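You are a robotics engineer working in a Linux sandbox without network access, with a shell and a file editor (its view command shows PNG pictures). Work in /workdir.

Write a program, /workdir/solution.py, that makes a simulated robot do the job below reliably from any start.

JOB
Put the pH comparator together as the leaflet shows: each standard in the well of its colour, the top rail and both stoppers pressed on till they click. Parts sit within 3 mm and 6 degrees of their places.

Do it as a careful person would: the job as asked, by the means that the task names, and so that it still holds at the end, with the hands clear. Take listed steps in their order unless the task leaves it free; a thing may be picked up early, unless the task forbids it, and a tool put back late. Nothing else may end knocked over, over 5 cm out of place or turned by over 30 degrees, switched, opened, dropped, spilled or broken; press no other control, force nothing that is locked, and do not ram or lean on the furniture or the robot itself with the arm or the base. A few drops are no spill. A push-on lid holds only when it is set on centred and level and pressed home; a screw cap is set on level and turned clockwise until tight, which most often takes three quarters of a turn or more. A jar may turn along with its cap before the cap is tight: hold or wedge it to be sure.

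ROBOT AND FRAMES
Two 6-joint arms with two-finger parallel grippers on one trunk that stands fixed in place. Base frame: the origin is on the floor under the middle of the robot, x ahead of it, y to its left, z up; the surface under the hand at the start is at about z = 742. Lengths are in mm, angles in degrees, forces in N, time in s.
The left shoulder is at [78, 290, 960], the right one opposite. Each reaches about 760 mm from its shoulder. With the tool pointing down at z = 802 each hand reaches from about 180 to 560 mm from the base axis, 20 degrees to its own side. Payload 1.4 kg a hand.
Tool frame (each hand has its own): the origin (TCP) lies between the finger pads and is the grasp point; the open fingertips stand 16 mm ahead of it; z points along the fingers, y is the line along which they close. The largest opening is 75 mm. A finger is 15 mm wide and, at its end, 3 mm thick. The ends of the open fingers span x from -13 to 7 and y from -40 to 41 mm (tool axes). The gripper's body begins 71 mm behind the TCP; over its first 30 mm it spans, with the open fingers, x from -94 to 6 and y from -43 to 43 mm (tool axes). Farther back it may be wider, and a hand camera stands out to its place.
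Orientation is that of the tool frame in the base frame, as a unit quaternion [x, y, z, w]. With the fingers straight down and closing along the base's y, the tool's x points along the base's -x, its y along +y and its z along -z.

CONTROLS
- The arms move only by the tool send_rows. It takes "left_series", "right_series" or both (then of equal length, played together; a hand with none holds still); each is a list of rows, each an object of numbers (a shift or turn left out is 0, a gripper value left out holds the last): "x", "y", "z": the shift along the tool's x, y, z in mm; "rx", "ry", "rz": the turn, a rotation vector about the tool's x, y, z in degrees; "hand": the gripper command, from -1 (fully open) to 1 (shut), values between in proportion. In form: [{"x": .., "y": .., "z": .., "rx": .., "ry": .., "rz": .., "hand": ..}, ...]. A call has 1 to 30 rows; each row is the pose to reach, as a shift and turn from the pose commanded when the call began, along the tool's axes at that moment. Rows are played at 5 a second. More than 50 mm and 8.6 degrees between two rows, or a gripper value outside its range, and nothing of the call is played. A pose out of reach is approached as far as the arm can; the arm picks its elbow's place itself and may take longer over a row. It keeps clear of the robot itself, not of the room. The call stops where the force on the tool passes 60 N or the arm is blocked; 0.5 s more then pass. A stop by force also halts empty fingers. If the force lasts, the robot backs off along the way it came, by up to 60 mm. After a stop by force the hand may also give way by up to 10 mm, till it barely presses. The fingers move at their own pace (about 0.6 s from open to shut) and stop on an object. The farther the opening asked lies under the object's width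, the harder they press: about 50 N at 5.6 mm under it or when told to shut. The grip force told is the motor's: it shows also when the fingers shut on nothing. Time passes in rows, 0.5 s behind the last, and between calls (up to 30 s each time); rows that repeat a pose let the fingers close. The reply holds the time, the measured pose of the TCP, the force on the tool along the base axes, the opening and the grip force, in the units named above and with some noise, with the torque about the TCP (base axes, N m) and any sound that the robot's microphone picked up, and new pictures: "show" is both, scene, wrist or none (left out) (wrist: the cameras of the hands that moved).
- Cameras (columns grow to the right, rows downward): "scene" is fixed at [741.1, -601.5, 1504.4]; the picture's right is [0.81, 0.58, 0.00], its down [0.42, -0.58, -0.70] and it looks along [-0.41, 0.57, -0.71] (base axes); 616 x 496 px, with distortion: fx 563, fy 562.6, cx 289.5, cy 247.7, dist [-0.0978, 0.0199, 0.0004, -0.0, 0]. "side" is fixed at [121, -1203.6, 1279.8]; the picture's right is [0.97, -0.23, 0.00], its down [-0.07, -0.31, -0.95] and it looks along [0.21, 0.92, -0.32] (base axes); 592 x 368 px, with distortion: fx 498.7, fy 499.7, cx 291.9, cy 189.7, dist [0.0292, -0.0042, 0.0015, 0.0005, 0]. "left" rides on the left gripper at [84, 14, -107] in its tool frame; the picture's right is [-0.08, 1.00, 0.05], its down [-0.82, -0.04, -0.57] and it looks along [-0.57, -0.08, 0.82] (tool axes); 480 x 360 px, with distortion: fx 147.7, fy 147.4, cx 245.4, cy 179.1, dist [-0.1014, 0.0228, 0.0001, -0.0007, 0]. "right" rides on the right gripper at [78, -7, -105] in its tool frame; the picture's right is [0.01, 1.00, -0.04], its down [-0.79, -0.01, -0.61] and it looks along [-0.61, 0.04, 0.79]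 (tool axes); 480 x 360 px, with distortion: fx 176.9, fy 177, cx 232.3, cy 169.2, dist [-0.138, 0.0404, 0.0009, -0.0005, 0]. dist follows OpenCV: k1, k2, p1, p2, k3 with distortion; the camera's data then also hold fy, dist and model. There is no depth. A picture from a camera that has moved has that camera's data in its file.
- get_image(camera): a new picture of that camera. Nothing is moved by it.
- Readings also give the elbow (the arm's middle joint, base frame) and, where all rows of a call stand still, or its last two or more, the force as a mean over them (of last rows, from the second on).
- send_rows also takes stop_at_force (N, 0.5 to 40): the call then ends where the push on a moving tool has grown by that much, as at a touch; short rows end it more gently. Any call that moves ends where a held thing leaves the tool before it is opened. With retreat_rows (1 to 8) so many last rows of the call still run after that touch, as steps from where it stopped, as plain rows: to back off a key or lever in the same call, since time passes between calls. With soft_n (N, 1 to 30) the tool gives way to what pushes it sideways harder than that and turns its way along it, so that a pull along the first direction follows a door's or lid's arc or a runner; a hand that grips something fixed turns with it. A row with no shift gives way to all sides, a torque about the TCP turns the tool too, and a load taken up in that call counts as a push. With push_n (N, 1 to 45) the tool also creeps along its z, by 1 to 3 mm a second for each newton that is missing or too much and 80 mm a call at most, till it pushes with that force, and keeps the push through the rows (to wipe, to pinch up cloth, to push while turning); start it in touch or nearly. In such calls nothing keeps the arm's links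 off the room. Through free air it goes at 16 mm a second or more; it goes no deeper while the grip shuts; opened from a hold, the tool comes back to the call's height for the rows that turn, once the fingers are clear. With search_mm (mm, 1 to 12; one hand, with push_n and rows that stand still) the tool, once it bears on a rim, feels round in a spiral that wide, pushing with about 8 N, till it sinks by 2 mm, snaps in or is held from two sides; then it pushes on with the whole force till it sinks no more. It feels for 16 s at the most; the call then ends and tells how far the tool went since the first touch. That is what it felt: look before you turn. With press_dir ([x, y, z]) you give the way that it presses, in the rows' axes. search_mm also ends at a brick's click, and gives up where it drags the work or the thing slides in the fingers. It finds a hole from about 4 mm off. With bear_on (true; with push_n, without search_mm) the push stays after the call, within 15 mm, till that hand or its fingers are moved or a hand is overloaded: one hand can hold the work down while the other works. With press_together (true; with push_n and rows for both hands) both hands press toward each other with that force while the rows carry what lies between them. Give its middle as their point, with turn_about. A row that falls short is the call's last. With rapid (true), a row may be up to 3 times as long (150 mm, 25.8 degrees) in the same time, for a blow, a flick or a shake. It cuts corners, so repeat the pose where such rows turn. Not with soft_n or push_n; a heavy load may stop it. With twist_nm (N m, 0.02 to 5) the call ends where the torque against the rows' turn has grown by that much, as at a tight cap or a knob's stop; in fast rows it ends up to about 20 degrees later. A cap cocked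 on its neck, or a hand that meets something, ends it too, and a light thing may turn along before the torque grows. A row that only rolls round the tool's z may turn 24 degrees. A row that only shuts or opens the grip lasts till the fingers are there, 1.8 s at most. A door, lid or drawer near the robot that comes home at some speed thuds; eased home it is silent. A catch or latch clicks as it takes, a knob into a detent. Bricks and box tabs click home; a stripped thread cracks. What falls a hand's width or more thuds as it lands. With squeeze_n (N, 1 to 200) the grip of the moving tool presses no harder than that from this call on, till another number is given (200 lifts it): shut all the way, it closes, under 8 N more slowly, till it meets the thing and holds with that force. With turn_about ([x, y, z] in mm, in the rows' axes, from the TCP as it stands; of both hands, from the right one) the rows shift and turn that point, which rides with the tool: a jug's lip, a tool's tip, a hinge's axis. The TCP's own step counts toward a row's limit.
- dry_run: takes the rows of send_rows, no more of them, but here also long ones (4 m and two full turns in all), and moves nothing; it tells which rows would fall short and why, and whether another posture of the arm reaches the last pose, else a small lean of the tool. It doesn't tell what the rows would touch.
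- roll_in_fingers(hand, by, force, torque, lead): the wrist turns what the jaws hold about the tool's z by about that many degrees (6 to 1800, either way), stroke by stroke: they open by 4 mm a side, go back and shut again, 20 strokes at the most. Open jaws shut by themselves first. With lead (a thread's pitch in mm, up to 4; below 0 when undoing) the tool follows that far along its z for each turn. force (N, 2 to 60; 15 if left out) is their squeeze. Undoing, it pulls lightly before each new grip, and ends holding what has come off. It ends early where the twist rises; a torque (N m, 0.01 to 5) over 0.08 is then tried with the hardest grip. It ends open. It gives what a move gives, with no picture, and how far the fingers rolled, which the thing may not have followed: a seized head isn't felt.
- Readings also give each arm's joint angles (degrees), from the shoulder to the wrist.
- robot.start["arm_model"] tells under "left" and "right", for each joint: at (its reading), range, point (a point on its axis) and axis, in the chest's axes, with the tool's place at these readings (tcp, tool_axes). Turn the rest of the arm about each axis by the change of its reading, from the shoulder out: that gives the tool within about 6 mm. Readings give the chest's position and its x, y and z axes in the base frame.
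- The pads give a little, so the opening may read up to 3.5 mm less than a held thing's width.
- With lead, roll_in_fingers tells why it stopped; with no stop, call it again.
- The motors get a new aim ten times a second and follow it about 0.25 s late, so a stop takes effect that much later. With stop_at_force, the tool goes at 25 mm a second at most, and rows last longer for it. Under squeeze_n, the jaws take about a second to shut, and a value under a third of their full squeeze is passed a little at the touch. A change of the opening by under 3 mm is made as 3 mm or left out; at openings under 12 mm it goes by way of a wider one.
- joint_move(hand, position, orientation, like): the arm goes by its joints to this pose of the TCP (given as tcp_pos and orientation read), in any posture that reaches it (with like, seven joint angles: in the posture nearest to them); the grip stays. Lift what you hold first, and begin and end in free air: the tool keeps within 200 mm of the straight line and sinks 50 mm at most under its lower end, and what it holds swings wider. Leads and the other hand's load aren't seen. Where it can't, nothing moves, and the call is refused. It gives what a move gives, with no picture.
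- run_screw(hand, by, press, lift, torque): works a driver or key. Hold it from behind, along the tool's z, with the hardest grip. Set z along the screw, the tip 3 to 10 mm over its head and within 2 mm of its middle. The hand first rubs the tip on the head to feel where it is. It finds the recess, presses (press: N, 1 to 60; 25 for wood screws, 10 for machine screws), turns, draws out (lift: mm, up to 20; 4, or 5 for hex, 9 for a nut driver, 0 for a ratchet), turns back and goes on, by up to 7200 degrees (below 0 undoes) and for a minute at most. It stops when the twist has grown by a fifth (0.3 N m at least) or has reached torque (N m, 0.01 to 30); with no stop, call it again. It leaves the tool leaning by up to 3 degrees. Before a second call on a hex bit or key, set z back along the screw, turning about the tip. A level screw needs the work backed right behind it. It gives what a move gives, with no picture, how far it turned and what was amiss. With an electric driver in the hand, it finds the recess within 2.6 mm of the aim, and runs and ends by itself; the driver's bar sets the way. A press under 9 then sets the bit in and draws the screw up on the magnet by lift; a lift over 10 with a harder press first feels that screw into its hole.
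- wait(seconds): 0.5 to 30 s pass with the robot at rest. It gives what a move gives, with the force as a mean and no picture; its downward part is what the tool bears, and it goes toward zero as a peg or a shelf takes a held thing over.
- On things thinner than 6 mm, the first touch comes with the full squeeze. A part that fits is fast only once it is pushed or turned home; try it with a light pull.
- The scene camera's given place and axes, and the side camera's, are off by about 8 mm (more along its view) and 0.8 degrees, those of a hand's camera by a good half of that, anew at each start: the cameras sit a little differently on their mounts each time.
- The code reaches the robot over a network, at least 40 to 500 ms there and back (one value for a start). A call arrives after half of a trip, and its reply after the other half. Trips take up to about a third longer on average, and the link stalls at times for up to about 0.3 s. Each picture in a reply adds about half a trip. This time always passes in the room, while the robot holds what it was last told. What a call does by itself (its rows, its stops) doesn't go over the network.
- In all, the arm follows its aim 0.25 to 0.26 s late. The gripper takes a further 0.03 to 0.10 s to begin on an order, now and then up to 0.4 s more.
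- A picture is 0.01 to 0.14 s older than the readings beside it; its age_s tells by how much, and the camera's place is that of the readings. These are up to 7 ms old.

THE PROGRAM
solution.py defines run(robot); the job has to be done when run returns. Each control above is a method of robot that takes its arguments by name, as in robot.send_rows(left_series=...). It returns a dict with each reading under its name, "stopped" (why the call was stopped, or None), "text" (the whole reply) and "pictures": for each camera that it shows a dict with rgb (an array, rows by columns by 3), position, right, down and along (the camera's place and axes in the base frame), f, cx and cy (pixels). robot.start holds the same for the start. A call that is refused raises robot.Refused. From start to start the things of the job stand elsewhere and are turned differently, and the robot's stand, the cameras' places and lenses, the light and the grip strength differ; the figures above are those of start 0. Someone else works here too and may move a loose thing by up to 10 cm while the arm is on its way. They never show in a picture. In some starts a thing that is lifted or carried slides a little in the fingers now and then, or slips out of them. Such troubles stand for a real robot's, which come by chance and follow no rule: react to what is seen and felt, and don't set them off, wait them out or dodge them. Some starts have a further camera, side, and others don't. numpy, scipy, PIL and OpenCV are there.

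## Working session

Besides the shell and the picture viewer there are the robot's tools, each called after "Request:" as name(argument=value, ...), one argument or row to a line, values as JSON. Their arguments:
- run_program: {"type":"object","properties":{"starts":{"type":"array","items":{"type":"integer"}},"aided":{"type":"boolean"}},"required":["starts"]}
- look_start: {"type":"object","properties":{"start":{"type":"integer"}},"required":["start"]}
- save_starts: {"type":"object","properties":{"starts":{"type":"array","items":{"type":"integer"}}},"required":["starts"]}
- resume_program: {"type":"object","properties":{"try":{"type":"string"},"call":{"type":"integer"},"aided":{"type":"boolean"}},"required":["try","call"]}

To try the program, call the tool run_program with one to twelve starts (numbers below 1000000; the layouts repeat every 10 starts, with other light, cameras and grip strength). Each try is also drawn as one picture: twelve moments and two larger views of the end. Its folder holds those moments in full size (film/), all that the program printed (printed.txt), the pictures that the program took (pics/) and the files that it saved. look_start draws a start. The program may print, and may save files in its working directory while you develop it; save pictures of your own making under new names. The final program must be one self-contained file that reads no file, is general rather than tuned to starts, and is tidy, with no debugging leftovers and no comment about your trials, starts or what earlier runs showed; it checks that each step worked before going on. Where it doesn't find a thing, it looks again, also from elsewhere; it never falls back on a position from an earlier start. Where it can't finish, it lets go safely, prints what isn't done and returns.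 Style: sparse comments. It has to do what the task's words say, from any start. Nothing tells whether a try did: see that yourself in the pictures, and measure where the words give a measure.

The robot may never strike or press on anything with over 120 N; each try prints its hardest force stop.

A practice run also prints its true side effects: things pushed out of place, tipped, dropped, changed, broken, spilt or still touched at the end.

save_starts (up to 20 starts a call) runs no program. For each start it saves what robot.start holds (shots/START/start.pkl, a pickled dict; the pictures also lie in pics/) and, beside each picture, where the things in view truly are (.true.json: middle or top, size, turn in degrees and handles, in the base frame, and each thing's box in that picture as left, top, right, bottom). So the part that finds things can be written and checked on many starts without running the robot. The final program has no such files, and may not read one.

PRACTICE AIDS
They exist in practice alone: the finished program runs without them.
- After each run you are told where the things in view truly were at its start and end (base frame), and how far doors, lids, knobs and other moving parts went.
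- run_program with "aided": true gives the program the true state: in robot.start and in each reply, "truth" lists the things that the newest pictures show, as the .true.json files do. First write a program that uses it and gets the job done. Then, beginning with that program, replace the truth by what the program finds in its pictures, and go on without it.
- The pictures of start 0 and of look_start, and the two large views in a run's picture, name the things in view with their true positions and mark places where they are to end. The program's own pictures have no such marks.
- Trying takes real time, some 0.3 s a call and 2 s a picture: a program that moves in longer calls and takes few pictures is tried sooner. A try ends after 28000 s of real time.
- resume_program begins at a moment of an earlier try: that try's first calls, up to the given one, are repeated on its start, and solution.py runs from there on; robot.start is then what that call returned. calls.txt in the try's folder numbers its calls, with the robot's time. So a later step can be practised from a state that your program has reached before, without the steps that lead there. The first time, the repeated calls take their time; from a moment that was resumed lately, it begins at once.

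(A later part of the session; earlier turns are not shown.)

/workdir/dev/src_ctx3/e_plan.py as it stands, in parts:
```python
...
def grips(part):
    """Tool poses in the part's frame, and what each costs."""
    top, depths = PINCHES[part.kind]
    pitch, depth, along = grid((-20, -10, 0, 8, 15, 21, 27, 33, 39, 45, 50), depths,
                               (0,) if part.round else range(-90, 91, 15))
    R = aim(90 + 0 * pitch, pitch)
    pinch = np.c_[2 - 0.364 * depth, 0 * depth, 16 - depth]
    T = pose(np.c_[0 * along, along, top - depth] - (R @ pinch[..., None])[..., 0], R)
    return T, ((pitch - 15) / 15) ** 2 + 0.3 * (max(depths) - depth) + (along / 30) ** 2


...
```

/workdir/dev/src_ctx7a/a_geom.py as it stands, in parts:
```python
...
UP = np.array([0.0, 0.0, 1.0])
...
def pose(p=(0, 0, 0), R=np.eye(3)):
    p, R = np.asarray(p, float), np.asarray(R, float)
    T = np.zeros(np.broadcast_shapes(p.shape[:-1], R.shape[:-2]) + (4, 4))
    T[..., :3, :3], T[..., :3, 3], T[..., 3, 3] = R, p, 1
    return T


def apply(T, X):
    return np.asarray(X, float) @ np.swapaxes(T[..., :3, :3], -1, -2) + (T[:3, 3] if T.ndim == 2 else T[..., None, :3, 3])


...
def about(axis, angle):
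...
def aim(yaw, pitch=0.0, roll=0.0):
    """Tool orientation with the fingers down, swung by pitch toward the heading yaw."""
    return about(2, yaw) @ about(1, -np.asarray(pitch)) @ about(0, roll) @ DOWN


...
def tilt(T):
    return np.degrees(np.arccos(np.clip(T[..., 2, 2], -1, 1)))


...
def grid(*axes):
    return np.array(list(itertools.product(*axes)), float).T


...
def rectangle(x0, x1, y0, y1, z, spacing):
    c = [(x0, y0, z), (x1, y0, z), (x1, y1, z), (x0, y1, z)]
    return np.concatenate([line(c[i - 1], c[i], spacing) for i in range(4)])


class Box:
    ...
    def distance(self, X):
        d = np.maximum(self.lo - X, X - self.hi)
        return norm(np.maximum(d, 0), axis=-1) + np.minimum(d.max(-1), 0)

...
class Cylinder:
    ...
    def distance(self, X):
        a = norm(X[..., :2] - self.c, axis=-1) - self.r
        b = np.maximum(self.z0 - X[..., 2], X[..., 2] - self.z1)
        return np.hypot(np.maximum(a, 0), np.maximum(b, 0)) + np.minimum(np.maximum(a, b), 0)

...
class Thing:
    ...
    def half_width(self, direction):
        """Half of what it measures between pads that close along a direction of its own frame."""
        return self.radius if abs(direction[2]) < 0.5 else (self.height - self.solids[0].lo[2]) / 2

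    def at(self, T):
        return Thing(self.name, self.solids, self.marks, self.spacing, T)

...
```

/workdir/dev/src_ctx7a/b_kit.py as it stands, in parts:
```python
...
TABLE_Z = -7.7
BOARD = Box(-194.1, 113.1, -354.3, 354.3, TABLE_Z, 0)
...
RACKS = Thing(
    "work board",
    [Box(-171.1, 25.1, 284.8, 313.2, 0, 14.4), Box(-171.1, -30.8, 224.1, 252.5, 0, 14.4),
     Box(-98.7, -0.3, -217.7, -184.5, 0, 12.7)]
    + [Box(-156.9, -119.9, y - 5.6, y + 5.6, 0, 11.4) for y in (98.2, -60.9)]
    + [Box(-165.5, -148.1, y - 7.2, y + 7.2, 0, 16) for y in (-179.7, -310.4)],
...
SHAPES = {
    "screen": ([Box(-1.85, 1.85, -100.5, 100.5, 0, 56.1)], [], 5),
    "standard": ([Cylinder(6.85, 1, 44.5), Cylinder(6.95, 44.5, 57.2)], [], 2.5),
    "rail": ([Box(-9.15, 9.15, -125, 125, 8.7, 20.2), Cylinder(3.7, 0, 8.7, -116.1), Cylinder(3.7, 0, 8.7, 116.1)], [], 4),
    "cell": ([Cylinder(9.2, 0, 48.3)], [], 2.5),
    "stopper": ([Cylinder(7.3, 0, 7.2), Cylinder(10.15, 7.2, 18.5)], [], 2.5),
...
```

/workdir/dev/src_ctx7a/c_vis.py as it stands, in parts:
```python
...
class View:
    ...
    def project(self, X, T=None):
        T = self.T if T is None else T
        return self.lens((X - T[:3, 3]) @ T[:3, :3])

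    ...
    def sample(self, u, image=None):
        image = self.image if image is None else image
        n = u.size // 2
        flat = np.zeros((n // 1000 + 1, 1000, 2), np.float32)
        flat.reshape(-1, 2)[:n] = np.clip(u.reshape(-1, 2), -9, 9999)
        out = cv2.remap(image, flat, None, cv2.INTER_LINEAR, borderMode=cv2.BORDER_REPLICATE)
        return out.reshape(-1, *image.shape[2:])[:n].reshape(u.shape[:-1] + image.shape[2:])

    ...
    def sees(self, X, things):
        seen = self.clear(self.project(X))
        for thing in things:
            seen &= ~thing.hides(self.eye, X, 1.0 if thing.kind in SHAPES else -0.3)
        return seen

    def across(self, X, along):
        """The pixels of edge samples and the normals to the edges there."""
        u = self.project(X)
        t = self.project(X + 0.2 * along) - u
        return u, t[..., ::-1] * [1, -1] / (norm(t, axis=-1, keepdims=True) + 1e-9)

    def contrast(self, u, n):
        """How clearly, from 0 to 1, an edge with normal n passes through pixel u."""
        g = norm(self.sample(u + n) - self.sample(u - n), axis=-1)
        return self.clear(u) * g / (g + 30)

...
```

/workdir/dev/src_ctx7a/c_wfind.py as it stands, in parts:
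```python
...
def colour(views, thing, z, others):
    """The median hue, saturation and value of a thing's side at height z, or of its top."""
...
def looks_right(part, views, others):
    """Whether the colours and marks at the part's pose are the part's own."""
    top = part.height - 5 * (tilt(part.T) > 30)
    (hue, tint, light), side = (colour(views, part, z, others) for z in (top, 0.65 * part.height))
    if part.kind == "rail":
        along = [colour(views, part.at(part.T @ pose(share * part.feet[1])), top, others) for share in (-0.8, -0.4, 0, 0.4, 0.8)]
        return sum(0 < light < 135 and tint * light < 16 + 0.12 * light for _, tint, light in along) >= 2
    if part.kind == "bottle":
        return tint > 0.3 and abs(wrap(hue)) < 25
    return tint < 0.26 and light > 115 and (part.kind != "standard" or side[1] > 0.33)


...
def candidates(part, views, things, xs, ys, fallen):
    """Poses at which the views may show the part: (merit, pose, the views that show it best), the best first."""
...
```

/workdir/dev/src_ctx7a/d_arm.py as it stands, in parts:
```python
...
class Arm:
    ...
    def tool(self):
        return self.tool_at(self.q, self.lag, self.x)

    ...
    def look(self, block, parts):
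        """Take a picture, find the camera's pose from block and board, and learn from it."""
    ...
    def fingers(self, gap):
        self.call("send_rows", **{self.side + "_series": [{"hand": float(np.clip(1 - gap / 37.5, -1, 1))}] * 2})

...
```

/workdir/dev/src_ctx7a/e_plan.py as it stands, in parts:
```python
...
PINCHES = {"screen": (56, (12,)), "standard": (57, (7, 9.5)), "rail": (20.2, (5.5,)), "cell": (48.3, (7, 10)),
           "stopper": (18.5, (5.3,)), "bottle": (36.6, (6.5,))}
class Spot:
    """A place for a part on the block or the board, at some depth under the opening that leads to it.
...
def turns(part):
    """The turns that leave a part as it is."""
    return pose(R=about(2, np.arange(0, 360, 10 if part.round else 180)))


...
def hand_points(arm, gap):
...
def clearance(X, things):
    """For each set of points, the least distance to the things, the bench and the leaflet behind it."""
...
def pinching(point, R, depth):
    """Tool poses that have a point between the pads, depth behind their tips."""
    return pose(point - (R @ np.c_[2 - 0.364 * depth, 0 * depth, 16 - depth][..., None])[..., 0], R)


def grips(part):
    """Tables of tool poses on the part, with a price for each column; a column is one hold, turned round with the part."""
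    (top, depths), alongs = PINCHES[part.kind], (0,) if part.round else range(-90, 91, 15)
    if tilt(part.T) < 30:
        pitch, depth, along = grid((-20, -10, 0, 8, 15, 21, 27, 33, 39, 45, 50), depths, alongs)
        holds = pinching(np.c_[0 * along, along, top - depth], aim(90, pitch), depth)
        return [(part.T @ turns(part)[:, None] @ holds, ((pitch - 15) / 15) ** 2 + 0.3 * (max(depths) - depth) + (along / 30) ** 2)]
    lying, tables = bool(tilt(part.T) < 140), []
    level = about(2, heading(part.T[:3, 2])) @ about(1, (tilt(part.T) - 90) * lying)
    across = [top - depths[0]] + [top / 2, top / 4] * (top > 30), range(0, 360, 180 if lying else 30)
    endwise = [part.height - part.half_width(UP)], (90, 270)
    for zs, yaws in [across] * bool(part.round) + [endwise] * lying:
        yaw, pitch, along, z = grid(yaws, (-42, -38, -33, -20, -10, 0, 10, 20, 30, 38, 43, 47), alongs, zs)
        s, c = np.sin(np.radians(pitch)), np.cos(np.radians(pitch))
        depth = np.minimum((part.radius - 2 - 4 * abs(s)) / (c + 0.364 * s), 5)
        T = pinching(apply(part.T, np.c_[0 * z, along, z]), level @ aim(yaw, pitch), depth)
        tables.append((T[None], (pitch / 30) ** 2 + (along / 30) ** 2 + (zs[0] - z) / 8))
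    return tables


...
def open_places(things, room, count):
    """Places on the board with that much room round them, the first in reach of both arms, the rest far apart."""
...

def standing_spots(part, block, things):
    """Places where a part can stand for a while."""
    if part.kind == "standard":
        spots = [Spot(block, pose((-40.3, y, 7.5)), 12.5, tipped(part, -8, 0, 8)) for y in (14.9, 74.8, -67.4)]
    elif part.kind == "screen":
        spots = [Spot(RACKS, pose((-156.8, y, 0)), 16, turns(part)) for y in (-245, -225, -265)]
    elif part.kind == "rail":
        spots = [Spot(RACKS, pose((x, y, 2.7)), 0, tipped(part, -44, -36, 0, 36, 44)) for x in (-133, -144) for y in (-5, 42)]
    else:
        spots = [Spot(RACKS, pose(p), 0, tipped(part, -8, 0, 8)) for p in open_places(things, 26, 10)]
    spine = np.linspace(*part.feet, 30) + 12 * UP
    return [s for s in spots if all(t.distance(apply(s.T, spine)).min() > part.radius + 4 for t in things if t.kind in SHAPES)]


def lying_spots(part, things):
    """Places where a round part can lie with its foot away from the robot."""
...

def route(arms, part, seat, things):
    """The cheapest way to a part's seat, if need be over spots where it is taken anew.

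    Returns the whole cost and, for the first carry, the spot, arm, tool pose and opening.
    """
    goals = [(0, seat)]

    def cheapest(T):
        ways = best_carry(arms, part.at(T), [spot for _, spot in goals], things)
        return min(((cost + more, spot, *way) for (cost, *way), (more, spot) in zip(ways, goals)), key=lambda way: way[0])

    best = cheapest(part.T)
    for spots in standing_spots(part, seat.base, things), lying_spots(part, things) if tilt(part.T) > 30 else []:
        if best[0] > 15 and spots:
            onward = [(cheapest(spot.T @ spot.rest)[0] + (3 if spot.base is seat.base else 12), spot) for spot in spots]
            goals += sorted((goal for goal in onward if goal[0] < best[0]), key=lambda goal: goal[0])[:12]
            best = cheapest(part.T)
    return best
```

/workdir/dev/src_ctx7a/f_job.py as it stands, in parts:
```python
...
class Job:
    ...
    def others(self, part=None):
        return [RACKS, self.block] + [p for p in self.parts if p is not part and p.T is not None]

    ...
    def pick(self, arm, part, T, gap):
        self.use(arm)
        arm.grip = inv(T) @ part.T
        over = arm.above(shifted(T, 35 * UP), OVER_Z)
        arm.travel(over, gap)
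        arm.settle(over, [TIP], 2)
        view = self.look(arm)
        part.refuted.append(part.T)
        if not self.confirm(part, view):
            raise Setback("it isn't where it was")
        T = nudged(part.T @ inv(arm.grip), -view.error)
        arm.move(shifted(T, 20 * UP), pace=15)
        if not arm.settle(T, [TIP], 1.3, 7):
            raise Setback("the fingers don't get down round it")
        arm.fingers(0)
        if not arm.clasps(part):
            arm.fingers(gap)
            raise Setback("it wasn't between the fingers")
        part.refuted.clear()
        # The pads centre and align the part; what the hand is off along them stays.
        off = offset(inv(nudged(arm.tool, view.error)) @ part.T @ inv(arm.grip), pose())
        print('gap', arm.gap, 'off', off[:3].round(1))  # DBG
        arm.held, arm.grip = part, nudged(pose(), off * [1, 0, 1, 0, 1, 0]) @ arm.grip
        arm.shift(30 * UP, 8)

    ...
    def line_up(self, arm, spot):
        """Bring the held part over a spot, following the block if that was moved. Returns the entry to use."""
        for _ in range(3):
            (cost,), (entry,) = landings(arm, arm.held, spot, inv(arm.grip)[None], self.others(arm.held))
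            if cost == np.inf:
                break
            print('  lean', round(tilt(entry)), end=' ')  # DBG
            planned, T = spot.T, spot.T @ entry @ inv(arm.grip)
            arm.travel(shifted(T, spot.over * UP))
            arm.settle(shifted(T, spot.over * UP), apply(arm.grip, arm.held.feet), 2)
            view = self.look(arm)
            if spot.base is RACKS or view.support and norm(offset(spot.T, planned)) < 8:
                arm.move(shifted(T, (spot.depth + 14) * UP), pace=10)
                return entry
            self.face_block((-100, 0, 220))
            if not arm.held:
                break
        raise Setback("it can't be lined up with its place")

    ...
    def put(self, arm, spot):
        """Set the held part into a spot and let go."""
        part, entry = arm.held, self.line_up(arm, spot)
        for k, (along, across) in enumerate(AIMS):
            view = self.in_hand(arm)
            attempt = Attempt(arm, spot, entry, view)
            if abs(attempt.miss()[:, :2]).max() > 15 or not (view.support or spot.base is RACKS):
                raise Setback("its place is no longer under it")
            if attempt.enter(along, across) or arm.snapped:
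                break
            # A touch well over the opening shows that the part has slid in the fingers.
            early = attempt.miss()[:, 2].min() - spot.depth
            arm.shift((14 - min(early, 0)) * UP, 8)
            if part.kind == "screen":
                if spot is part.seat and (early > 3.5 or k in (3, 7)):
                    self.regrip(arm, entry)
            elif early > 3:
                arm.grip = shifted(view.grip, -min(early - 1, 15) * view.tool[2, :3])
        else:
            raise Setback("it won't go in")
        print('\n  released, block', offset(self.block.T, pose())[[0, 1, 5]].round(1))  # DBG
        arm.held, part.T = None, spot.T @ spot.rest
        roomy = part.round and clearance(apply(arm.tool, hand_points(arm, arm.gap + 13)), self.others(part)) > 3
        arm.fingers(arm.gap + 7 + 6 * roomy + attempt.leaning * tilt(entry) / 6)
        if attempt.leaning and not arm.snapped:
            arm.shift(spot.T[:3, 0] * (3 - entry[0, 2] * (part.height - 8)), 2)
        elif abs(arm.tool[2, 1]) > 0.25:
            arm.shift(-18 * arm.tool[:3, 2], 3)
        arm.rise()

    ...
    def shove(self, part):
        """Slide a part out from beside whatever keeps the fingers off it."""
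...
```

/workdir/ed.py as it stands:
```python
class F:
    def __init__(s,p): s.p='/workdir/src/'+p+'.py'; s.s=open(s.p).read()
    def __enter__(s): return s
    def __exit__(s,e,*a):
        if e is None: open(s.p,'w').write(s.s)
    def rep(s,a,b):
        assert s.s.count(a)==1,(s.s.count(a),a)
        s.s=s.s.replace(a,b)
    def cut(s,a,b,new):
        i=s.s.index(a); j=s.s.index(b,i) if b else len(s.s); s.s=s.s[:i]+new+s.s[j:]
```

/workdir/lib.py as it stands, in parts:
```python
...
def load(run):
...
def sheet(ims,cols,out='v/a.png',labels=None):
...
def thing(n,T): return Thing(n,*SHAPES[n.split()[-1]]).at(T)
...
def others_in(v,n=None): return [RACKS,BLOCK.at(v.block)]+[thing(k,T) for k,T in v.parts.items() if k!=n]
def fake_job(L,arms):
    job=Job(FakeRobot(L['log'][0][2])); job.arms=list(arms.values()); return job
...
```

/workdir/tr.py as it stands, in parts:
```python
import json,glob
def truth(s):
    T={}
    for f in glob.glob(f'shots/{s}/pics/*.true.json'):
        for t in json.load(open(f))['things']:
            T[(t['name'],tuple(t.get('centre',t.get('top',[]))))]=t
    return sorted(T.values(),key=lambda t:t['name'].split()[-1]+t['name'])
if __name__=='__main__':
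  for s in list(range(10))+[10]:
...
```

```bash
cd /workdir && cat > e.py <<'EOF'
from ed import F
with F('c_wfind') as f:
    f.rep('''def likeness(part, views, others):''','''def crossed(rail, views, others):
    """How clearly an edge runs across the rail's top, as it does where the rail truly ends."""
    X = apply(rail.T, np.linspace(*rail.feet, 240) + rail.height * UP)
    seen = np.array([view.sees(X, others) for view in views])
    edges = seen * [view.contrast(*view.across(X, rail.T[:3, 0])) for view in views]
    return (edges.sum(0) / np.maximum(seen.sum(0), 1)).max()


def pins_up(rail, views, others):
    """Credit for the pins of an upturned rail showing lighter than its body."""
    lights = [colour(views, rail.at(rail.T @ pose(p - rail.height * UP)), rail.height, others)[2]
              for p in (*rail.feet, *0.8 * rail.feet + 8 * UP)]
    return np.clip((np.dot(lights, (1, 1, -1, -1)) - 50) / 300, -0.15, 0.15)


def likeness(part, views, others):''')
    f.rep('''                     range(0, 180, 5 if part.round else 2)))
''','''                     range(0, 180, 5 if part.round else 2)))
    if fallen and part.kind == "rail":
        # On its back, or propped on its pins and an edge.
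        rolled = pose(np.outer((half, 11, 11, 12, 12), UP), about(1, (180, 58, -58, 35, -35))) @ pose((half - h) * UP)
        ways.append((rolled, rectangle(-r, r, -l, l, 0, 1), 2 * half, range(0, 180, 2)))
''')
    f.rep('''"rail": (3, 5, 3, 1, 0, 2)}''','''"rail": (3, 5, 3, 1, 10 * (20 < tilt(rest) < 80), 2)}''')
    f.rep('''                credit = likeness(guess, near, things) if part.round else 0
''','''                credit = likeness(guess, near, things) if part.round else pins_up(guess, near, things) * (tilt(guess.T) > 140)
''')
with F('f_job') as f:
    f.rep('"rail": 0.42','"rail": 0.31')
    f.rep('''        print('  lifts',''','''        if part.kind == "rail":
            support -= max(0, crossed(part.at(T), views, self.others(part)) - 0.42)
        print('  lifts',''')
EOF
python3 e.py; cat > t.py <<'EOF'
from lib import *
import time
for run,groups in (('runs/032_start34',(range(72,77),range(80,85),range(109,114),range(119,124))),('runs/032_start37',(range(80,85),)),('runs/032_start38',(range(84,89),)),('runs/032_start36',(range(73,78),))):
  L,V,arms=load(run)
  for ks in groups:
    t=time.time(); vs=[V[k] for k in ks]; c=np.mean([v.eye for v in vs],0)
    C=candidates(thing('top rail',None),vs,others_in(vs[0],'top rail'),np.arange(-290,148),np.arange(c[1]-260,c[1]+260),True)
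    print(run[5:],ks,round(time.time()-t),len(C))
    for m,T,_ in C[:5]: print('   ',round(m,2),apply(T,(0,0,14.45)).round(1),round(tilt(T)),T[:3,2].round(2),T[2,1].round(2))
for run in sorted(glob.glob('runs/02[67]_*')+glob.glob('runs/03[12]_*')):
    L,V,arms=load(run)
    ks=[k for k in range(1,len(V)-1) if V[k-1].held=='top rail' and not V[k].held and 'top rail' in V[k].parts and norm(V[k].parts['top rail'][:2,3])<9]
    for k in ks:
        v=V[k+1]; T=v.block@pose((0,0,58.6)); part=thing('top rail',T); oth=others_in(v,'top rail')
        print(run[5:],k,np.round([crossed(part.at(T@pose((0,y,0))),V[k:k+2],oth) for y in (0,-14,14)],2),end='|')
EOF
python3 t.py
```

```text
032_start34 range(72, 77) 45 69
    0.44 [-168.    81.2   10.3] 90 [-1.   -0.07  0.  ] 0.0
    0.41 [-169.3   80.9    6.2] 90 [1.   0.07 0.  ] 0.0
    0.4 [-168.2   80.6    9.6] 90 [ 1.    0.07 -0.  ] 0.01
    0.39 [-169.4   81.1    6. ] 90 [-1.   -0.07 -0.  ] -0.0
    0.39 [-166.    55.6   10.6] 90 [ 1.    0.07 -0.  ] -0.0
032_start34 range(80, 85) 46 75
    0.39 [-158.9   44.6   10.4] 56 [0.82 0.11 0.56] -0.05
    0.38 [-158.6   43.9   11.6] 55 [0.81 0.1  0.57] -0.04
    0.36 [-159.4   45.    15.9] 53 [-0.8  -0.05  0.6 ] -0.05
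    0.35 [-158.9   42.4   16.3] 49 [-0.75 -0.04  0.66] -0.05
    0.34 [-158.9   40.8   18.1] 49 [-0.75 -0.05  0.66] -0.04
032_start34 range(109, 114) 51 127
    0.55 [-86.4  48.    9.6] 52 [-0.79 -0.05  0.61] -0.01
    0.53 [-86.4  48.    9.7] 52 [-0.79 -0.05  0.61] -0.01
    0.52 [-87.   48.    9.6] 0 [-0.    0.01  1.  ] -0.01
    0.51 [-87.8  60.8   9.6] 180 [ 0.   -0.01 -1.  ] -0.01
    0.5 [-85.2  20.7   9.9] 180 [ 0.   -0.01 -1.  ] -0.01
032_start34 range(119, 124) 47 75
    0.58 [ 47.2 -26.8   3. ] 0 [0. 0. 1.] 0.0
    0.47 [47.2 -2.7  5.2] 0 [0. 0. 1.] 0.0
    0.47 [ 46.5 -53.7   3.3] 1 [0.   0.01 1.  ] 0.01
    0.42 [46.7 -4.3  8.3] 2 [-0.   -0.04  1.  ] -0.04
    0.41 [ 48.9 -26.4   1. ] 15 [-0.26  0.01  0.97] 0.01
032_start37 range(80, 85) 42 42
    0.42 [ 3.2 68.8 72.3] 0 [0. 0. 1.] 0.0
    0.41 [ 3.4 45.8 71.3] 0 [0.   0.01 1.  ] 0.01
    0.39 [ 3.4 56.4 71.7] 0 [0. 0. 1.] 0.0
    0.39 [ 3.4 45.4 71.3] 180 [-0.   -0.01 -1.  ] 0.01
    0.37 [ 2.6 27.7 71.9] 1 [0.   0.01 1.  ] 0.01
032_start38 range(84, 89) 41 27
    0.37 [ 0.4 -0.4 72.5] 0 [0.   0.01 1.  ] -0.01
    0.33 [-0.1 -0.5 74.1] 25 [-0.43  0.    0.9 ] -0.0
    0.31 [-264.2 -284.7    9.3] 1 [-0.   -0.01  1.  ] 0.01
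    0.3 [ 0.3 33.2 72.4] 0 [0.   0.01 1.  ] -0.01
    0.29 [ 0.4 41.9 72.3] 0 [0.   0.01 1.  ] -0.01
032_start36 range(73, 78) 43 29
    0.48 [-152.5   15.    17.6] 1 [-0.    0.01  1.  ] -0.01
    0.36 [-152.5   11.    21.6] 1 [ 0.   -0.02  1.  ] 0.02
    0.35 [-152.3   15.    15.7] 0 [-0.  0.  1.] -0.0
    0.34 [-152.5   15.    19.5] 64 [-0.89 -0.12  0.44] 0.0
    0.34 [-151.8   15.1   17.1] 14 [-0.25 -0.03  0.97] -0.01
026_start1 87 [0.12 0.81 0.79]|026_start5 74 [0.24 0.85 0.84]|026_start6 76 [0.18 0.85 0.85]|026_start8 98 [0.26 0.22 0.84]|026_start9 155 [0.12 0.86 0.85]|027_start20 77 [0.26 0.22 0.86]|027_start21 76 [0.12 0.85 0.86]|027_start22 99 [0.25 0.83 0.83]|027_start23 86 [0.12 0.89 0.9 ]|027_start24 90 [0.16 0.86 0.86]|027_start27 94 [0.47 0.85 0.84]|031_start23 94 [0.14 0.89 0.9 ]|031_start25 77 [0.19 0.79 0.76]|031_start29 93 [0.18 0.87 0.84]|031_start31 81 [0.15 0.88 0.88]|031_start32 86 [0.3  0.85 0.86]|032_start33 83 [0.14 0.85 0.88]|032_start34 117 [0.67 0.65 0.66]|032_start36 81 [0.18 0.81 0.17]|032_start37 78 [0.74 0.73 0.7 ]|032_start37 108 [0.18 0.87 0.84]|032_start38 82 [0.17 0.77 0.8 ]|032_start38 115 [0.18 0.85 0.8 ]|032_start40 76 [0.14 0.79 0.85]|
```

```bash
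cd /workdir && cat > t1.py <<'EOF'
from lib import *
import time
CASES=[('032_start34',range(72,77),(-168,81.2,10),4,0,-90),('032_start34',range(80,85),(-159.2,45,14),6,3,-50),('032_start34',range(80,94),(-159.2,45,14),6,3,-50),
('032_start34',range(109,114),(-86.6,48,9.6),3.5,-0.5,-55),('032_start34',range(119,124),(47.2,-2.7,5.5),-1,0,180),
('032_start37',range(80,85),(3.3,45,71.5),-2,0,0),('032_start38',range(84,89),(0.4,-0.4,72.5),0,0,0),('032_start36',range(73,78),(-152.5,15,17.6),7,0,0),('032_start37',range(100,105),(-133,-28,17),0,0,0)]
R={}
def get(run):
    if run not in R: R[run]=load('runs/'+run)[1]
    return R[run]
EOF
cat > t.py <<'EOF'
from t1 import *
ims=[];lab=[]
for run,ks,c,yaw,pitch,roll in CASES:
    V=get(run); A=pose(c,about(2,yaw)@about(0,pitch)); oth=others_in(V[ks[0]],'top rail')
    im=np.full((200,400,3),255,np.uint8)
    for k in ks:
        v=V[k]; e=apply(inv(A),v.eye); phi=np.degrees(np.arctan2(e[0],e[2]))
        s=np.arange(-20,20,0.25); ys=np.arange(-110,110,2.)
        X=apply(A@pose(R=about(1,phi)),np.stack(np.broadcast_arrays(s[:,None],ys,0),-1))
        ok=v.sees(X[40:120:10],oth).all(0)
        if ok.sum()<20: continue
        I=np.median(v.sample(v.project(X[:,ok])).mean(-1),axis=1)
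        col=(255,0,0) if phi<-8 else (0,0,255) if phi>8 else (0,160,0)
        cv2.polylines(im,[np.c_[(s+20)*10,200-(np.log(I)-3.2)*80].astype(np.int32)],False,col,1,cv2.LINE_AA)
    ims.append(im); lab.append(f'{run} {roll}')
sheet(ims,3,labels=lab)
EOF
python3 t.py
```

```text
(no output)
```

View /workdir/v/a.png

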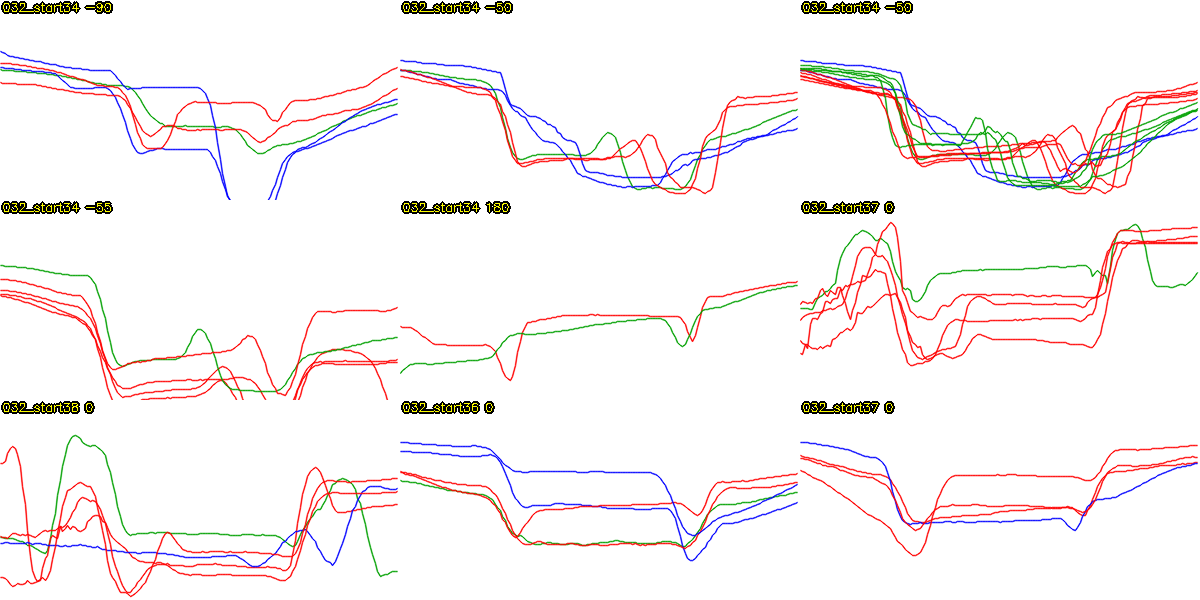

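```bash
cd /workdir && cat > e.py <<'EOF'
from ed import F
with F('c_wfind') as f:
    f.cut('def crossed(rail','def likeness(','''def upper_face(rail):
    """A frame in the middle of the rail's uppermost face with z out of it, and half of that face's width."""
    half = rail.half_width(UP)
    extents = np.array([half, rail.radius] * 2)
    faces = rail.T @ pose((rail.height - half) * UP, about(1, (0, 90, 180, 270))) @ pose(np.outer(extents, UP))
    k = faces[:, 2, 2].argmax()
    return faces[k], extents[k - 1]


def blemishes(rail, views, others):
    """How clearly edges run across and along the rail's uppermost face, which in its true pose has none."""
    face, half = upper_face(rail)
    X = apply(face, grid(np.linspace(-0.55, 0.55, 7) * half, np.linspace(-1, 1, 240) * (108 if tilt(rail.T) > 30 else 119), (0,)).T)
    seen = np.reshape([view.sees(X, others) for view in views], (-1, 7, 240))
    edges = [seen * np.reshape([view.contrast(*view.across(X, face[:3, k])) for view in views], seen.shape) for k in (0, 1)]
    return np.array([(edges[k].sum((0, k + 1)) / (seen.sum((0, k + 1)) + 1)).max() for k in (0, 1)])


def rail_likeness(rail, views, others):
    """Credit for the rail showing a plain face and being sunk into nothing and, on its back, for its light pins."""
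    X = apply(rail.T, np.concatenate([solid.edges(UP, 3)[:, :3] for solid in rail.solids]))
    sunk = max(TABLE_Z - X[:, 2].min(), -X[BOARD.distance(X) < 0, 2].min(initial=0), *(-t.distance(X).min() for t in others))
    credit = -0.03 * max(0, sunk - 2) - np.maximum(blemishes(rail, views, others) - (0.35, 0.15), 0) @ (0.4, 0.4)
    if tilt(rail.T) > 140:
        lights = [colour(views, rail.at(rail.T @ pose(p - rail.height * UP)), rail.height, others)[2]
                  for p in (*rail.feet, *0.8 * rail.feet + 8 * UP)]
        credit += np.clip((np.dot(lights, (1, 1, -1, -1)) - 50) / 300, -0.15, 0.15)
    return credit


''')
    f.rep('''                credit = likeness(guess, near, things) if part.round else pins_up(guess, near, things) * (tilt(guess.T) > 140)
''','''                credit = (likeness if part.round else rail_likeness)(guess, near, things) if part.kind != "screen" else 0
''')
    f.rep('''        along = [colour(views, part.at(part.T @ pose(share * part.feet[1])), top, others) for share in (-0.8, -0.4, 0, 0.4, 0.8)]
''','''        along = [colour(views, part.at(part.T @ pose(0.8 * p - 3 * UP)), part.height, others) for p in np.linspace(*part.feet, 5)]
''')
with F('f_job') as f:
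    f.rep('crossed(part.at(T), views, self.others(part)) - 0.42','blemishes(part.at(T), views, self.others(part))[0] - 0.35')
EOF
python3 e.py; cat > t.py <<'EOF'
from t1 import *
for run,ks,c0,yaw,pitch,roll in CASES[int(sys.argv[1])::2]:
    V=get(run); t=time.time(); vs=[V[k] for k in ks]; c=np.mean([v.eye for v in vs],0); oth=others_in(vs[0],'top rail')
    C=candidates(thing('top rail',None),vs,oth,np.arange(-290,148),np.arange(c[1]-260,c[1]+260),True)
    print(run,ks,c0,roll,round(time.time()-t),len(C))
    for m,T,near in C[:4]: print('   ',round(m,2),apply(T,(0,0,14.45)).round(1),round(tilt(T)*np.sign(T[0,2]+1e-3)),T[2,1].round(2),blemishes(thing('top rail',T),near,oth),round(rail_likeness(thing('top rail',T),near,oth),2))
if sys.argv[1]=='1':
  for run in sorted(glob.glob('runs/02[67]_*')+glob.glob('runs/03[12]_*')):
    L,V,arms=load(run)
    ks=[k for k in range(1,len(V)-1) if V[k-1].held=='top rail' and not V[k].held and 'top rail' in V[k].parts and norm(V[k].parts['top rail'][:2,3])<9]
    for k in ks:
        v=V[k+1]; T=v.block@pose((0,0,58.6)); part=thing('top rail',T); oth=others_in(v,'top rail')
        print(run[13:],np.round([blemishes(part.at(T@pose((0,y,0))),V[k:k+2],oth)[0] for y in (0,-14,14)],2),end='|')
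EOF
export OMP_NUM_THREADS=1 OPENBLAS_NUM_THREADS=1; python3 t.py 0 > v/o0.txt & python3 t.py 1 > v/o1.txt; wait; cat v/o0.txt v/o1.txt
```

```text
032_start34 range(72, 77) (-168, 81.2, 10) -90 52 81
    0.36 [-168.    81.2   10.3] -90 0.0 [0.11 0.33] -0.07
    0.31 [-168.2   80.6    9.6] 90 0.01 [0.11 0.38] -0.09
    0.27 [-169.    91.6    9.6] 90 0.01 [0.11 0.38] -0.09
    0.27 [-169.    91.6    9.7] -90 -0.01 [0.11 0.38] -0.09
032_start34 range(80, 94) (-159.2, 45, 14) -50 62 79
    0.33 [-158.7   41.    16.8] -49 -0.05 [0.28 0.5 ] -0.14
    0.28 [-158.8   40.9   16.8] -52 -0.05 [0.27 0.44] -0.12
    0.25 [-166.7   43.3   30.3] 180 -0.0 [0.18 0.33] 0.08
    0.24 [-168.2   59.4   22.6] 178 -0.04 [0.43 0.34] 0.04
032_start34 range(119, 124) (47.2, -2.7, 5.5) 180 47 87
    0.66 [47.2 -2.8  4.8] 180 0.0 [0.19 0.13] 0.15
    0.52 [47.4 -5.1  2.8] 180 -0.0 [0.33 0.15] 0.12
    0.42 [46.7 -3.9  8.6] 178 -0.03 [0.33 0.22] 0.12
    0.38 [ 47.2 -26.9   2.8] 180 0.0 [0.64 0.14] -0.13
032_start38 range(84, 89) (0.4, -0.4, 72.5) 0 42 29
    0.27 [ 0.4 -0.4 72.5] 0 -0.01 [0.19 0.12] -0.1
    0.25 [-264.2 -284.7    9.3] 1 0.01 [0.36 0.29] -0.06
    0.17 [29.9 23.1 31.9] 0 -0.0 [0.29 0.28] -0.05
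    0.17 [29.7 -7.3 32.1] 0 -0.0 [0.27 0.29] -0.06
032_start37 range(100, 105) (-133, -28, 17) 0 52 61
    0.61 [-133.4  -28.4   17.2] 0 0.0 [0.15 0.13] -0.0
    0.4 [-134.3  -26.1   20.3] 1 -0.03 [0.29 0.15] -0.0
    0.37 [-135.4  -24.8   24. ] 180 -0.0 [0.15 0.23] 0.11
    0.36 [-133.4  -28.3   17.4] 180 -0.0 [0.14 0.13] -0.13
032_start34 range(80, 85) (-159.2, 45, 14) -50 52 86
    0.3 [-147.9   43.4   22.8] 178 -0.04 [0.4  0.34] 0.05
    0.26 [-159.4   45.    15.9] -53 -0.05 [0.19 0.39] -0.1
    0.25 [-158.8   40.3   14.5] 178 -0.03 [0.14 0.45] -0.04
    0.23 [-162.1   75.8   10.4] 178 -0.04 [0.5  0.34] -0.02
032_start34 range(109, 114) (-86.6, 48, 9.6) -55 53 132
    0.41 [-87.8  60.8   9.6] 180 -0.01 [0.13 0.38] 0.01
    0.39 [-86.4  48.    9.6] -52 -0.01 [0.2  0.49] -0.16
    0.38 [-86.4  48.    9.7] -52 -0.01 [0.2  0.49] -0.15
    0.32 [-87.   48.    9.6] 0 -0.01 [0.09 0.38] -0.2
032_start37 range(80, 85) (3.3, 45, 71.5) 0 43 45
    0.42 [ 3.2 68.8 72.3] 0 0.0 [0.17 0.15] -0.0
    0.31 [ 3.4 45.8 71.3] 0 0.01 [0.59 0.14] -0.1
    0.28 [ 3.4 45.4 71.3] 180 0.01 [0.61 0.13] -0.12
    0.25 [ 3.4 56.4 71.7] 0 0.0 [0.61 0.14] -0.14
032_start36 range(73, 78) (-152.5, 15, 17.6) 0 44 29
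    0.51 [-152.7   14.8   19.9] 180 0.01 [0.15 0.16] 0.13
    0.48 [-152.5   15.    17.6] -1 -0.01 [0.18 0.13] -0.0
    0.47 [-152.5   15.    18. ] 179 -0.01 [0.15 0.12] 0.07
    0.38 [-152.2   14.9   16.4] 180 0.0 [0.15 0.16] 0.04
t1 [0.14 0.7  0.73]|t5 [0.16 0.75 0.78]|t6 [0.18 0.75 0.79]|t8 [0.2  0.13 0.79]|t9 [0.11 0.76 0.77]|t20 [0.15 0.13 0.8 ]|t21 [0.08 0.78 0.79]|t22 [0.19 0.73 0.78]|t23 [0.16 0.77 0.84]|t24 [0.12 0.8  0.75]|t27 [0.55 0.74 0.73]|t23 [0.26 0.78 0.84]|t25 [0.2  0.73 0.7 ]|t29 [0.13 0.76 0.79]|t31 [0.14 0.81 0.81]|t32 [0.2  0.76 0.8 ]|t33 [0.21 0.79 0.82]|t34 [0.46 0.46 0.46]|t36 [0.16 0.71 0.49]|t37 [0.61 0.61 0.61]|t37 [0.12 0.76 0.73]|t38 [0.14 0.69 0.75]|t38 [0.15 0.73 0.75]|t40 [0.13 0.7  0.79]|
```

```bash
cd /workdir && cat > e.py <<'EOF'
from ed import F
with F('c_wfind') as f:
    f.cut('def blemishes(rail','def likeness(','''def blemishes(rail, views, others):
    """How clearly edges run across and along the rail's uppermost face, which in its true pose has none."""
    face, half = upper_face(rail)
    X = apply(face, grid(np.linspace(-1, 1, 7) * (half - 5), np.linspace(-119, 119, 240), (0,)).T)
    seen = np.reshape([view.sees(X, others) & ((view.eye - X) @ face[:3, 2] > 0.6 * norm(view.eye - X, axis=1))
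                       for view in views], (-1, 7, 240))
    edges = [seen * np.reshape([view.contrast(*view.across(X, face[:3, k])) for view in views], seen.shape) for k in (0, 1)]
    return np.array([(edges[k].sum((0, k + 1)) / (seen.sum((0, k + 1)) + 1)).max() for k in (0, 1)])


def rail_likeness(rail, views, others):
    """Credit for the rail showing a plain face and being sunk into nothing and, on its back, for its light pins."""
    body, *pins = (apply(rail.T, solid.edges(UP, 3)[:, :3]) for solid in rail.solids)
    X = np.concatenate([body, *pins])
    sunk = max((TABLE_Z * (BOARD.distance(X * [1, 1, 0]) > 0) - X[:, 2]).max(), *(-t.distance(body).min() for t in others))
    credit = -0.03 * max(0, sunk - 2) - 0.4 * np.maximum(blemishes(rail, views, others) - (0.3, 0.18), 0).sum()
    if tilt(rail.T) > 140:
        pins, beside = (apply(rail.T, share * rail.feet + 4 * UP) for share in (1, 0.85))
        lighter = np.concatenate([(view.sample(view.project(pins)) - view.sample(view.project(beside)))[view.sees(pins, others)]
                                  for view in views]).mean(1)
        credit += np.clip((np.percentile([*lighter, 25], 30) - 25) / 150, -0.15, 0.15)
    return credit


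''')
EOF
python3 e.py; export OMP_NUM_THREADS=1 OPENBLAS_NUM_THREADS=1; python3 t.py 0 > v/o0.txt & python3 t.py 1 > v/o1.txt; wait; cat v/o0.txt v/o1.txt
```

```text
032_start34 range(72, 77) (-168, 81.2, 10) -90 52 81
    0.44 [-168.    81.2   10.3] -90 0.0 [0.11 0.09] -0.0
    0.4 [-168.2   80.6    9.6] 90 0.01 [0.11 0.09] -0.0
    0.38 [-169.3   80.9    6.2] 90 0.0 [0.11 0.11] -0.03
    0.35 [-169.4   81.1    6. ] -90 -0.0 [0.12 0.13] -0.04
032_start34 range(80, 94) (-159.2, 45, 14) -50 57 79
    0.47 [-158.7   41.    16.8] -49 -0.05 [0.18 0.11] -0.0
    0.39 [-158.8   40.9   16.8] -52 -0.05 [0.17 0.1 ] -0.0
    0.34 [-158.8   40.9   18. ] -53 -0.04 [0.15 0.1 ] -0.0
    0.24 [-158.3   40.    21.3] 59 0.0 [0.2  0.11] -0.0
032_start34 range(119, 124) (47.2, -2.7, 5.5) 180 48 87
    0.51 [47.2 -2.8  4.8] 180 0.0 [0.69 0.15] -0.0
    0.29 [46.7 -3.9  8.6] 178 -0.03 [0.68 0.2 ] -0.01
    0.27 [-33.8 263.9  21.5] -90 0.0 [0.22 0.27] -0.04
    0.27 [-39.4 268.3  16.5] -90 0.0 [0.22 0.27] -0.04
032_start38 range(84, 89) (0.4, -0.4, 72.5) 0 45 29
    0.37 [ 0.4 -0.4 72.5] 0 -0.01 [0.19 0.11] -0.0
    0.31 [-0.1 -0.5 74.1] -25 -0.0 [0.18 0.22] -0.02
    0.31 [-264.2 -284.7    9.3] 1 0.01 [0. 0.] -0.0
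    0.25 [-0.3 -0.1 76. ] 27 0.0 [0.26 0.12] -0.0
032_start37 range(100, 105) (-133, -28, 17) 0 50 61
    0.61 [-133.4  -28.4   17.2] 0 0.0 [0.14 0.08] -0.0
    0.4 [-134.3  -26.1   20.3] 1 -0.03 [0.29 0.09] -0.0
    0.34 [-133.4  -28.3   17.4] 180 -0.0 [0.14 0.08] -0.15
    0.34 [-132.8  -28.3   18.3] -20 -0.0 [0.15 0.08] -0.0
032_start34 range(80, 85) (-159.2, 45, 14) -50 53 86
    0.35 [-158.9   42.4   16.3] -49 -0.05 [0.22 0.12] -0.0
    0.34 [-158.9   40.8   18.1] -49 -0.04 [0.21 0.1 ] -0.0
    0.32 [-159.4   45.    15.9] -53 -0.05 [0.41 0.09] -0.04
    0.32 [-158.9   40.8   18.1] -54 -0.04 [0.16 0.1 ] -0.0
032_start34 range(109, 114) (-86.6, 48, 9.6) -55 50 132
    0.52 [-86.4  48.    9.6] -52 -0.01 [0.1  0.15] -0.02
    0.52 [-86.4  48.    9.7] -52 -0.01 [0.1  0.15] -0.02
    0.43 [-86.4  47.9   9.3] -51 -0.0 [0.1  0.15] -0.03
    0.36 [-90.7  47.9  10.9] -90 0.01 [0.27 0.08] -0.0
032_start37 range(80, 85) (3.3, 45, 71.5) 0 45 45
    0.42 [ 3.2 68.8 72.3] 0 0.0 [0.17 0.11] -0.0
    0.33 [ 3.1 68.7 78.3] 44 -0.0 [0. 0.] -0.0
    0.28 [ 3.4 45.8 71.3] 0 0.01 [0.61 0.11] -0.13
    0.27 [ 3.4 56.4 71.7] 0 0.0 [0.61 0.1 ] -0.12
032_start36 range(73, 78) (-152.5, 15, 17.6) 0 47 29
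    0.48 [-152.5   15.    17.6] -1 -0.01 [0.18 0.09] -0.0
    0.35 [-152.3   15.    15.7] 0 -0.0 [0.15 0.11] -0.0
    0.34 [-151.8   15.1   17.1] -14 -0.01 [0.15 0.1 ] -0.0
    0.3 [-152.5   11.    21.6] 1 0.02 [0.46 0.16] -0.07
t1 [0.07 0.07 0.07]|t5 [0.14 0.74 0.13]|t6 [0.13 0.13 0.47]|t8 [0.26 0.14 0.27]|t9 [0.08 0.76 0.43]|t20 [0.18 0.14 0.64]|t21 [0.07 0.07 0.07]|t22 [0.16 0.73 0.16]|t23 [0. 0. 0.]|t24 [0.14 0.76 0.14]|t27 [0.16 0.16 0.16]|t23 [0. 0. 0.]|t25 [0.09 0.7  0.09]|t29 [0.1  0.76 0.71]|t31 [0.12 0.11 0.12]|t32 [0.16 0.76 0.16]|t33 [0.11 0.1  0.1 ]|t34 [0.55 0.56 0.54]|t36 [0.08 0.71 0.07]|t37 [0.73 0.73 0.73]|t37 [0.09 0.76 0.09]|t38 [0.14 0.69 0.14]|t38 [0.17 0.73 0.17]|t40 [0.17 0.69 0.62]|
```

```bash
cd /workdir && cat > e.py <<'EOF'
from ed import F
with F('c_wfind') as f:
    f.cut('''    seen = np.reshape([view.sees(X, others) & ((view''','def rail_likeness(','''    worst = []
    for k, facing in enumerate((0.2, 0.6)):
        seen = np.array([view.sees(X, others) & ((view.eye - X) @ face[:3, 2] > facing * norm(view.eye - X, axis=-1)) for view in views])
        edges = seen * [view.contrast(*view.across(X, face[:3, k])) for view in views]
        worst.append((edges.sum((0, k + 1)) / (seen.sum((0, k + 1)) + 1)).max())
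    return np.array(worst)


''')
    f.rep("np.linspace(-119, 119, 240), (0,)).T)\n","np.linspace(-119, 119, 240), (0,)).T).reshape(7, -1, 3)\n")
with F('e_plan') as f:
    f.rep('''    if tilt(part.T) < 30:
        pitch, depth, along = grid((-20, -10, 0, 8, 15, 21, 27, 33, 39, 45, 50), depths, alongs)
''','''    if tilt(part.T) < 30 or not part.round:
        frame = upper_face(part)[0] @ pose((3.5 - top) * UP) if part.kind == "rail" and tilt(part.T) > 45 else part.T
        pitch, depth, along = grid((-20, -10, 0, 8, 15, 21, 27, 33, 39, 45, 50), depths, (0,) if part.round else range(-90, 91, 15))
''')
    f.rep("    (top, depths), alongs = PINCHES[part.kind], (0,) if part.round else range(-90, 91, 15)\n","    top, depths = PINCHES[part.kind]\n")
    f.rep("return [(part.T @ turns(part)[:, None] @ holds,","return [(frame @ turns(part)[:, None] @ holds,")
    f.cut("    for zs, yaws in [across] * bool","    return tables",'''    for zs, yaws in [across] + [endwise] * lying:
        yaw, pitch, z = grid(yaws, (-42, -38, -33, -20, -10, 0, 10, 20, 30, 38, 43, 47), zs)
        s, c = np.sin(np.radians(pitch)), np.cos(np.radians(pitch))
        depth = np.minimum((part.radius - 2 - 4 * abs(s)) / (c + 0.364 * s), 5)
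        T = pinching(apply(part.T, np.outer(z, UP)), level @ aim(yaw, pitch), depth)
        tables.append((T[None], (pitch / 30) ** 2 + (zs[0] - z) / 8))
''')
    f.rep('''def standing_spots(part, block, things):''','''def vacant(spots, part, things):
    spine = np.linspace(*part.feet, 30) + 12 * UP
    return [s for s in spots if all(t.distance(apply(s.T, spine)).min() > part.radius + 4 for t in things if t.kind in SHAPES)]


def standing_spots(part, block, things):''')
    f.cut('''    spine = np.linspace(*part.feet, 30) + 12 * UP
    return [s for s in spots if all(t.distance(apply(s.T, spine)).min() > part.radius + 4 for t in things if t.kind in SHAPES)]


def lying''','def route(','''    return vacant(spots, part, things)


def lying_spots(part, things):
    """Places where a part can lie on its side, a round one with its foot away from the robot."""
    half, tips = part.half_width(UP), np.array([0, -1, 1]) * (12 if part.round else 25)
    heights = part.radius * np.cos(np.radians(tips)) + half * np.sin(np.radians(abs(tips)))
    lies = pose(np.outer(heights, UP), about(1, tips - 90)) @ pose((half - part.height) * UP)
    if part.round:
        places = itertools.product(open_places(things, part.height / 2 + 10, 6), (-80, -40, 0, 40, 80))
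    else:
        places = [(p, yaw + turned) for *p, yaw in ((-138, 19, 11.4, 0), (-40, 175, 6, 90), (-40, -155, 6, 90)) for turned in (0, 180)]
    entries = lies @ turns(part)[::3 if part.round else 1, None]
    return vacant([Spot(RACKS, pose(p, about(2, yaw)), 0, entries, lies[0]) for p, yaw in places], part, things)


''')
    f.rep("for x in (-133, -144) for y in (-5, 42)]","for y in (19, -5, 42)]")
    f.rep("pose((x, y, 2.7))","pose((-138.4, y, 2.7))")
with F('f_job') as f:
    f.rep('''        roomy = part.round and clearance(apply(arm.tool, hand_points(arm, arm.gap + 13)), self.others(part)) > 3
        arm.fingers(arm.gap + 7 + 6 * roomy + attempt.leaning * tilt(entry) / 6)
''','''        # A part let go askew needs room to fall level past the lower finger.
        askew = abs(arm.tool[2, 1]) > 0.25
        gaps = arm.gap + np.array([13] * bool(part.round or askew) + [20, 26, 32] * bool(askew and not part.round))
        gaps = [gap for gap in gaps if clearance(apply(arm.tool, hand_points(arm, gap)), self.others(part)) > 3]
        arm.fingers(arm.gap + 7 + tilt(entry) / 6 if attempt.leaning else max(gaps, default=arm.gap + 7))
''')
    f.rep("        elif abs(arm.tool[2, 1]) > 0.25:\n","        elif askew:\n")
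    f.rep('''        if cost == np.inf:
            return self.shove(part)
''','''        part.refuted.append(part.T)
        if cost == np.inf:
            return self.shove(part)
''')
    f.rep("        view = self.look(arm)\n        part.refuted.append(part.T)\n","        view = self.look(arm)\n")
EOF
python3 e.py; cat > t.py <<'EOF'
from lib import *
import time
runs={0:'032_start40',1:'031_start31',2:'031_start32',3:'032_start33',4:'032_start34',5:'031_start25',6:'032_start36',7:'032_start37',8:'032_start38',9:'031_start29'}
for s in list(runs)[int(sys.argv[1])::2]:
    L,V,arms=load('runs/'+runs[s]); job=fake_job(L,arms)
    v=[v for v in V if v.held=='top rail'][0]
    for p in job.parts: p.T=v.parts.get(p.name)
    rail=job.parts[8]; out=[]
    for x,z,roll in ((-95,5.75,180),(-95,9.15,90),(-95,9.15,-90),(-95,10.8,58),(-95,10.8,-58),(55,9.15,90),(55,5.75,180),(-27,29.15,90),(-27,25.75,180)):
        rail.T=pose((x,10,z),about(1,roll))@pose(-14.45*UP); t=time.time()
        c,spot,arm,T,gap=route(job.arms,rail,rail.seat,job.others(rail))
        out.append(f'{x}/{roll}:{c:.0f}'+(f'@{spot.T[0,3]:.0f},{spot.T[1,3]:.0f}' if c<1e9 else ''))
    print(s,*out,flush=True)
EOF
export OMP_NUM_THREADS=1 OPENBLAS_NUM_THREADS=1; time (python3 t.py 0 > v/o0.txt & python3 t.py 1 > v/o1.txt; wait); cat v/o0.txt v/o1.txt
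```

```text
0 -95/180:77@-138,19 -95/90:42@-138,-5 -95/-90:43@-138,-5 -95/58:43@-138,-5 -95/-58:45@-138,-5 55/90:46@-138,-5 55/180:83@-138,19 -27/90:48@-138,42 -27/180:inf
2 -95/180:83@-138,19 -95/90:48@-138,42 -95/-90:50@-138,-5 -95/58:50@-138,42 -95/-58:inf 55/90:inf 55/180:inf -27/90:59@-138,19 -27/180:inf
4 -95/180:78@-138,19 -95/90:42@-138,19 -95/-90:44@-138,19 -95/58:44@-138,19 -95/-58:47@-138,19 55/90:45@-138,19 55/180:89@-138,19 -27/90:50@-138,19 -27/180:inf
6 -95/180:77@-138,19 -95/90:44@-138,-5 -95/-90:44@-138,-5 -95/58:45@-138,-5 -95/-58:47@-138,-5 55/90:48@-138,-5 55/180:84@-138,19 -27/90:50@-138,-5 -27/180:inf
8 -95/180:82@-138,19 -95/90:43@-138,42 -95/-90:43@-138,42 -95/58:45@-138,42 -95/-58:48@-138,42 55/90:45@-138,42 55/180:87@-138,19 -27/90:50@-138,42 -27/180:inf
1 -95/180:83@-138,19 -95/90:54@-138,19 -95/-90:49@-138,-5 -95/58:51@-138,-5 -95/-58:inf 55/90:inf 55/180:inf -27/90:69@-138,42 -27/180:inf
3 -95/180:91@-138,19 -95/90:56@-138,42 -95/-90:54@-138,-5 -95/58:55@-138,19 -95/-58:inf 55/90:inf 55/180:inf -27/90:inf -27/180:inf
5 -95/180:78@-138,19 -95/90:45@-138,19 -95/-90:45@-138,-5 -95/58:47@-138,-5 -95/-58:52@-138,-5 55/90:55@-138,-5 55/180:inf -27/90:52@-138,19 -27/180:inf
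7 -95/180:77@-138,19 -95/90:42@-138,42 -95/-90:45@-138,-5 -95/58:44@-138,42 -95/-58:74@-40,175 55/90:inf 55/180:inf -27/90:49@-138,42 -27/180:inf
9 -95/180:82@-138,19 -95/90:47@-138,42 -95/-90:49@-138,-5 -95/58:48@-138,42 -95/-58:inf 55/90:inf 55/180:inf -27/90:53@-138,42 -27/180:inf
real	5m5.956s
user	9m35.691s
sys	0m2.154s
```

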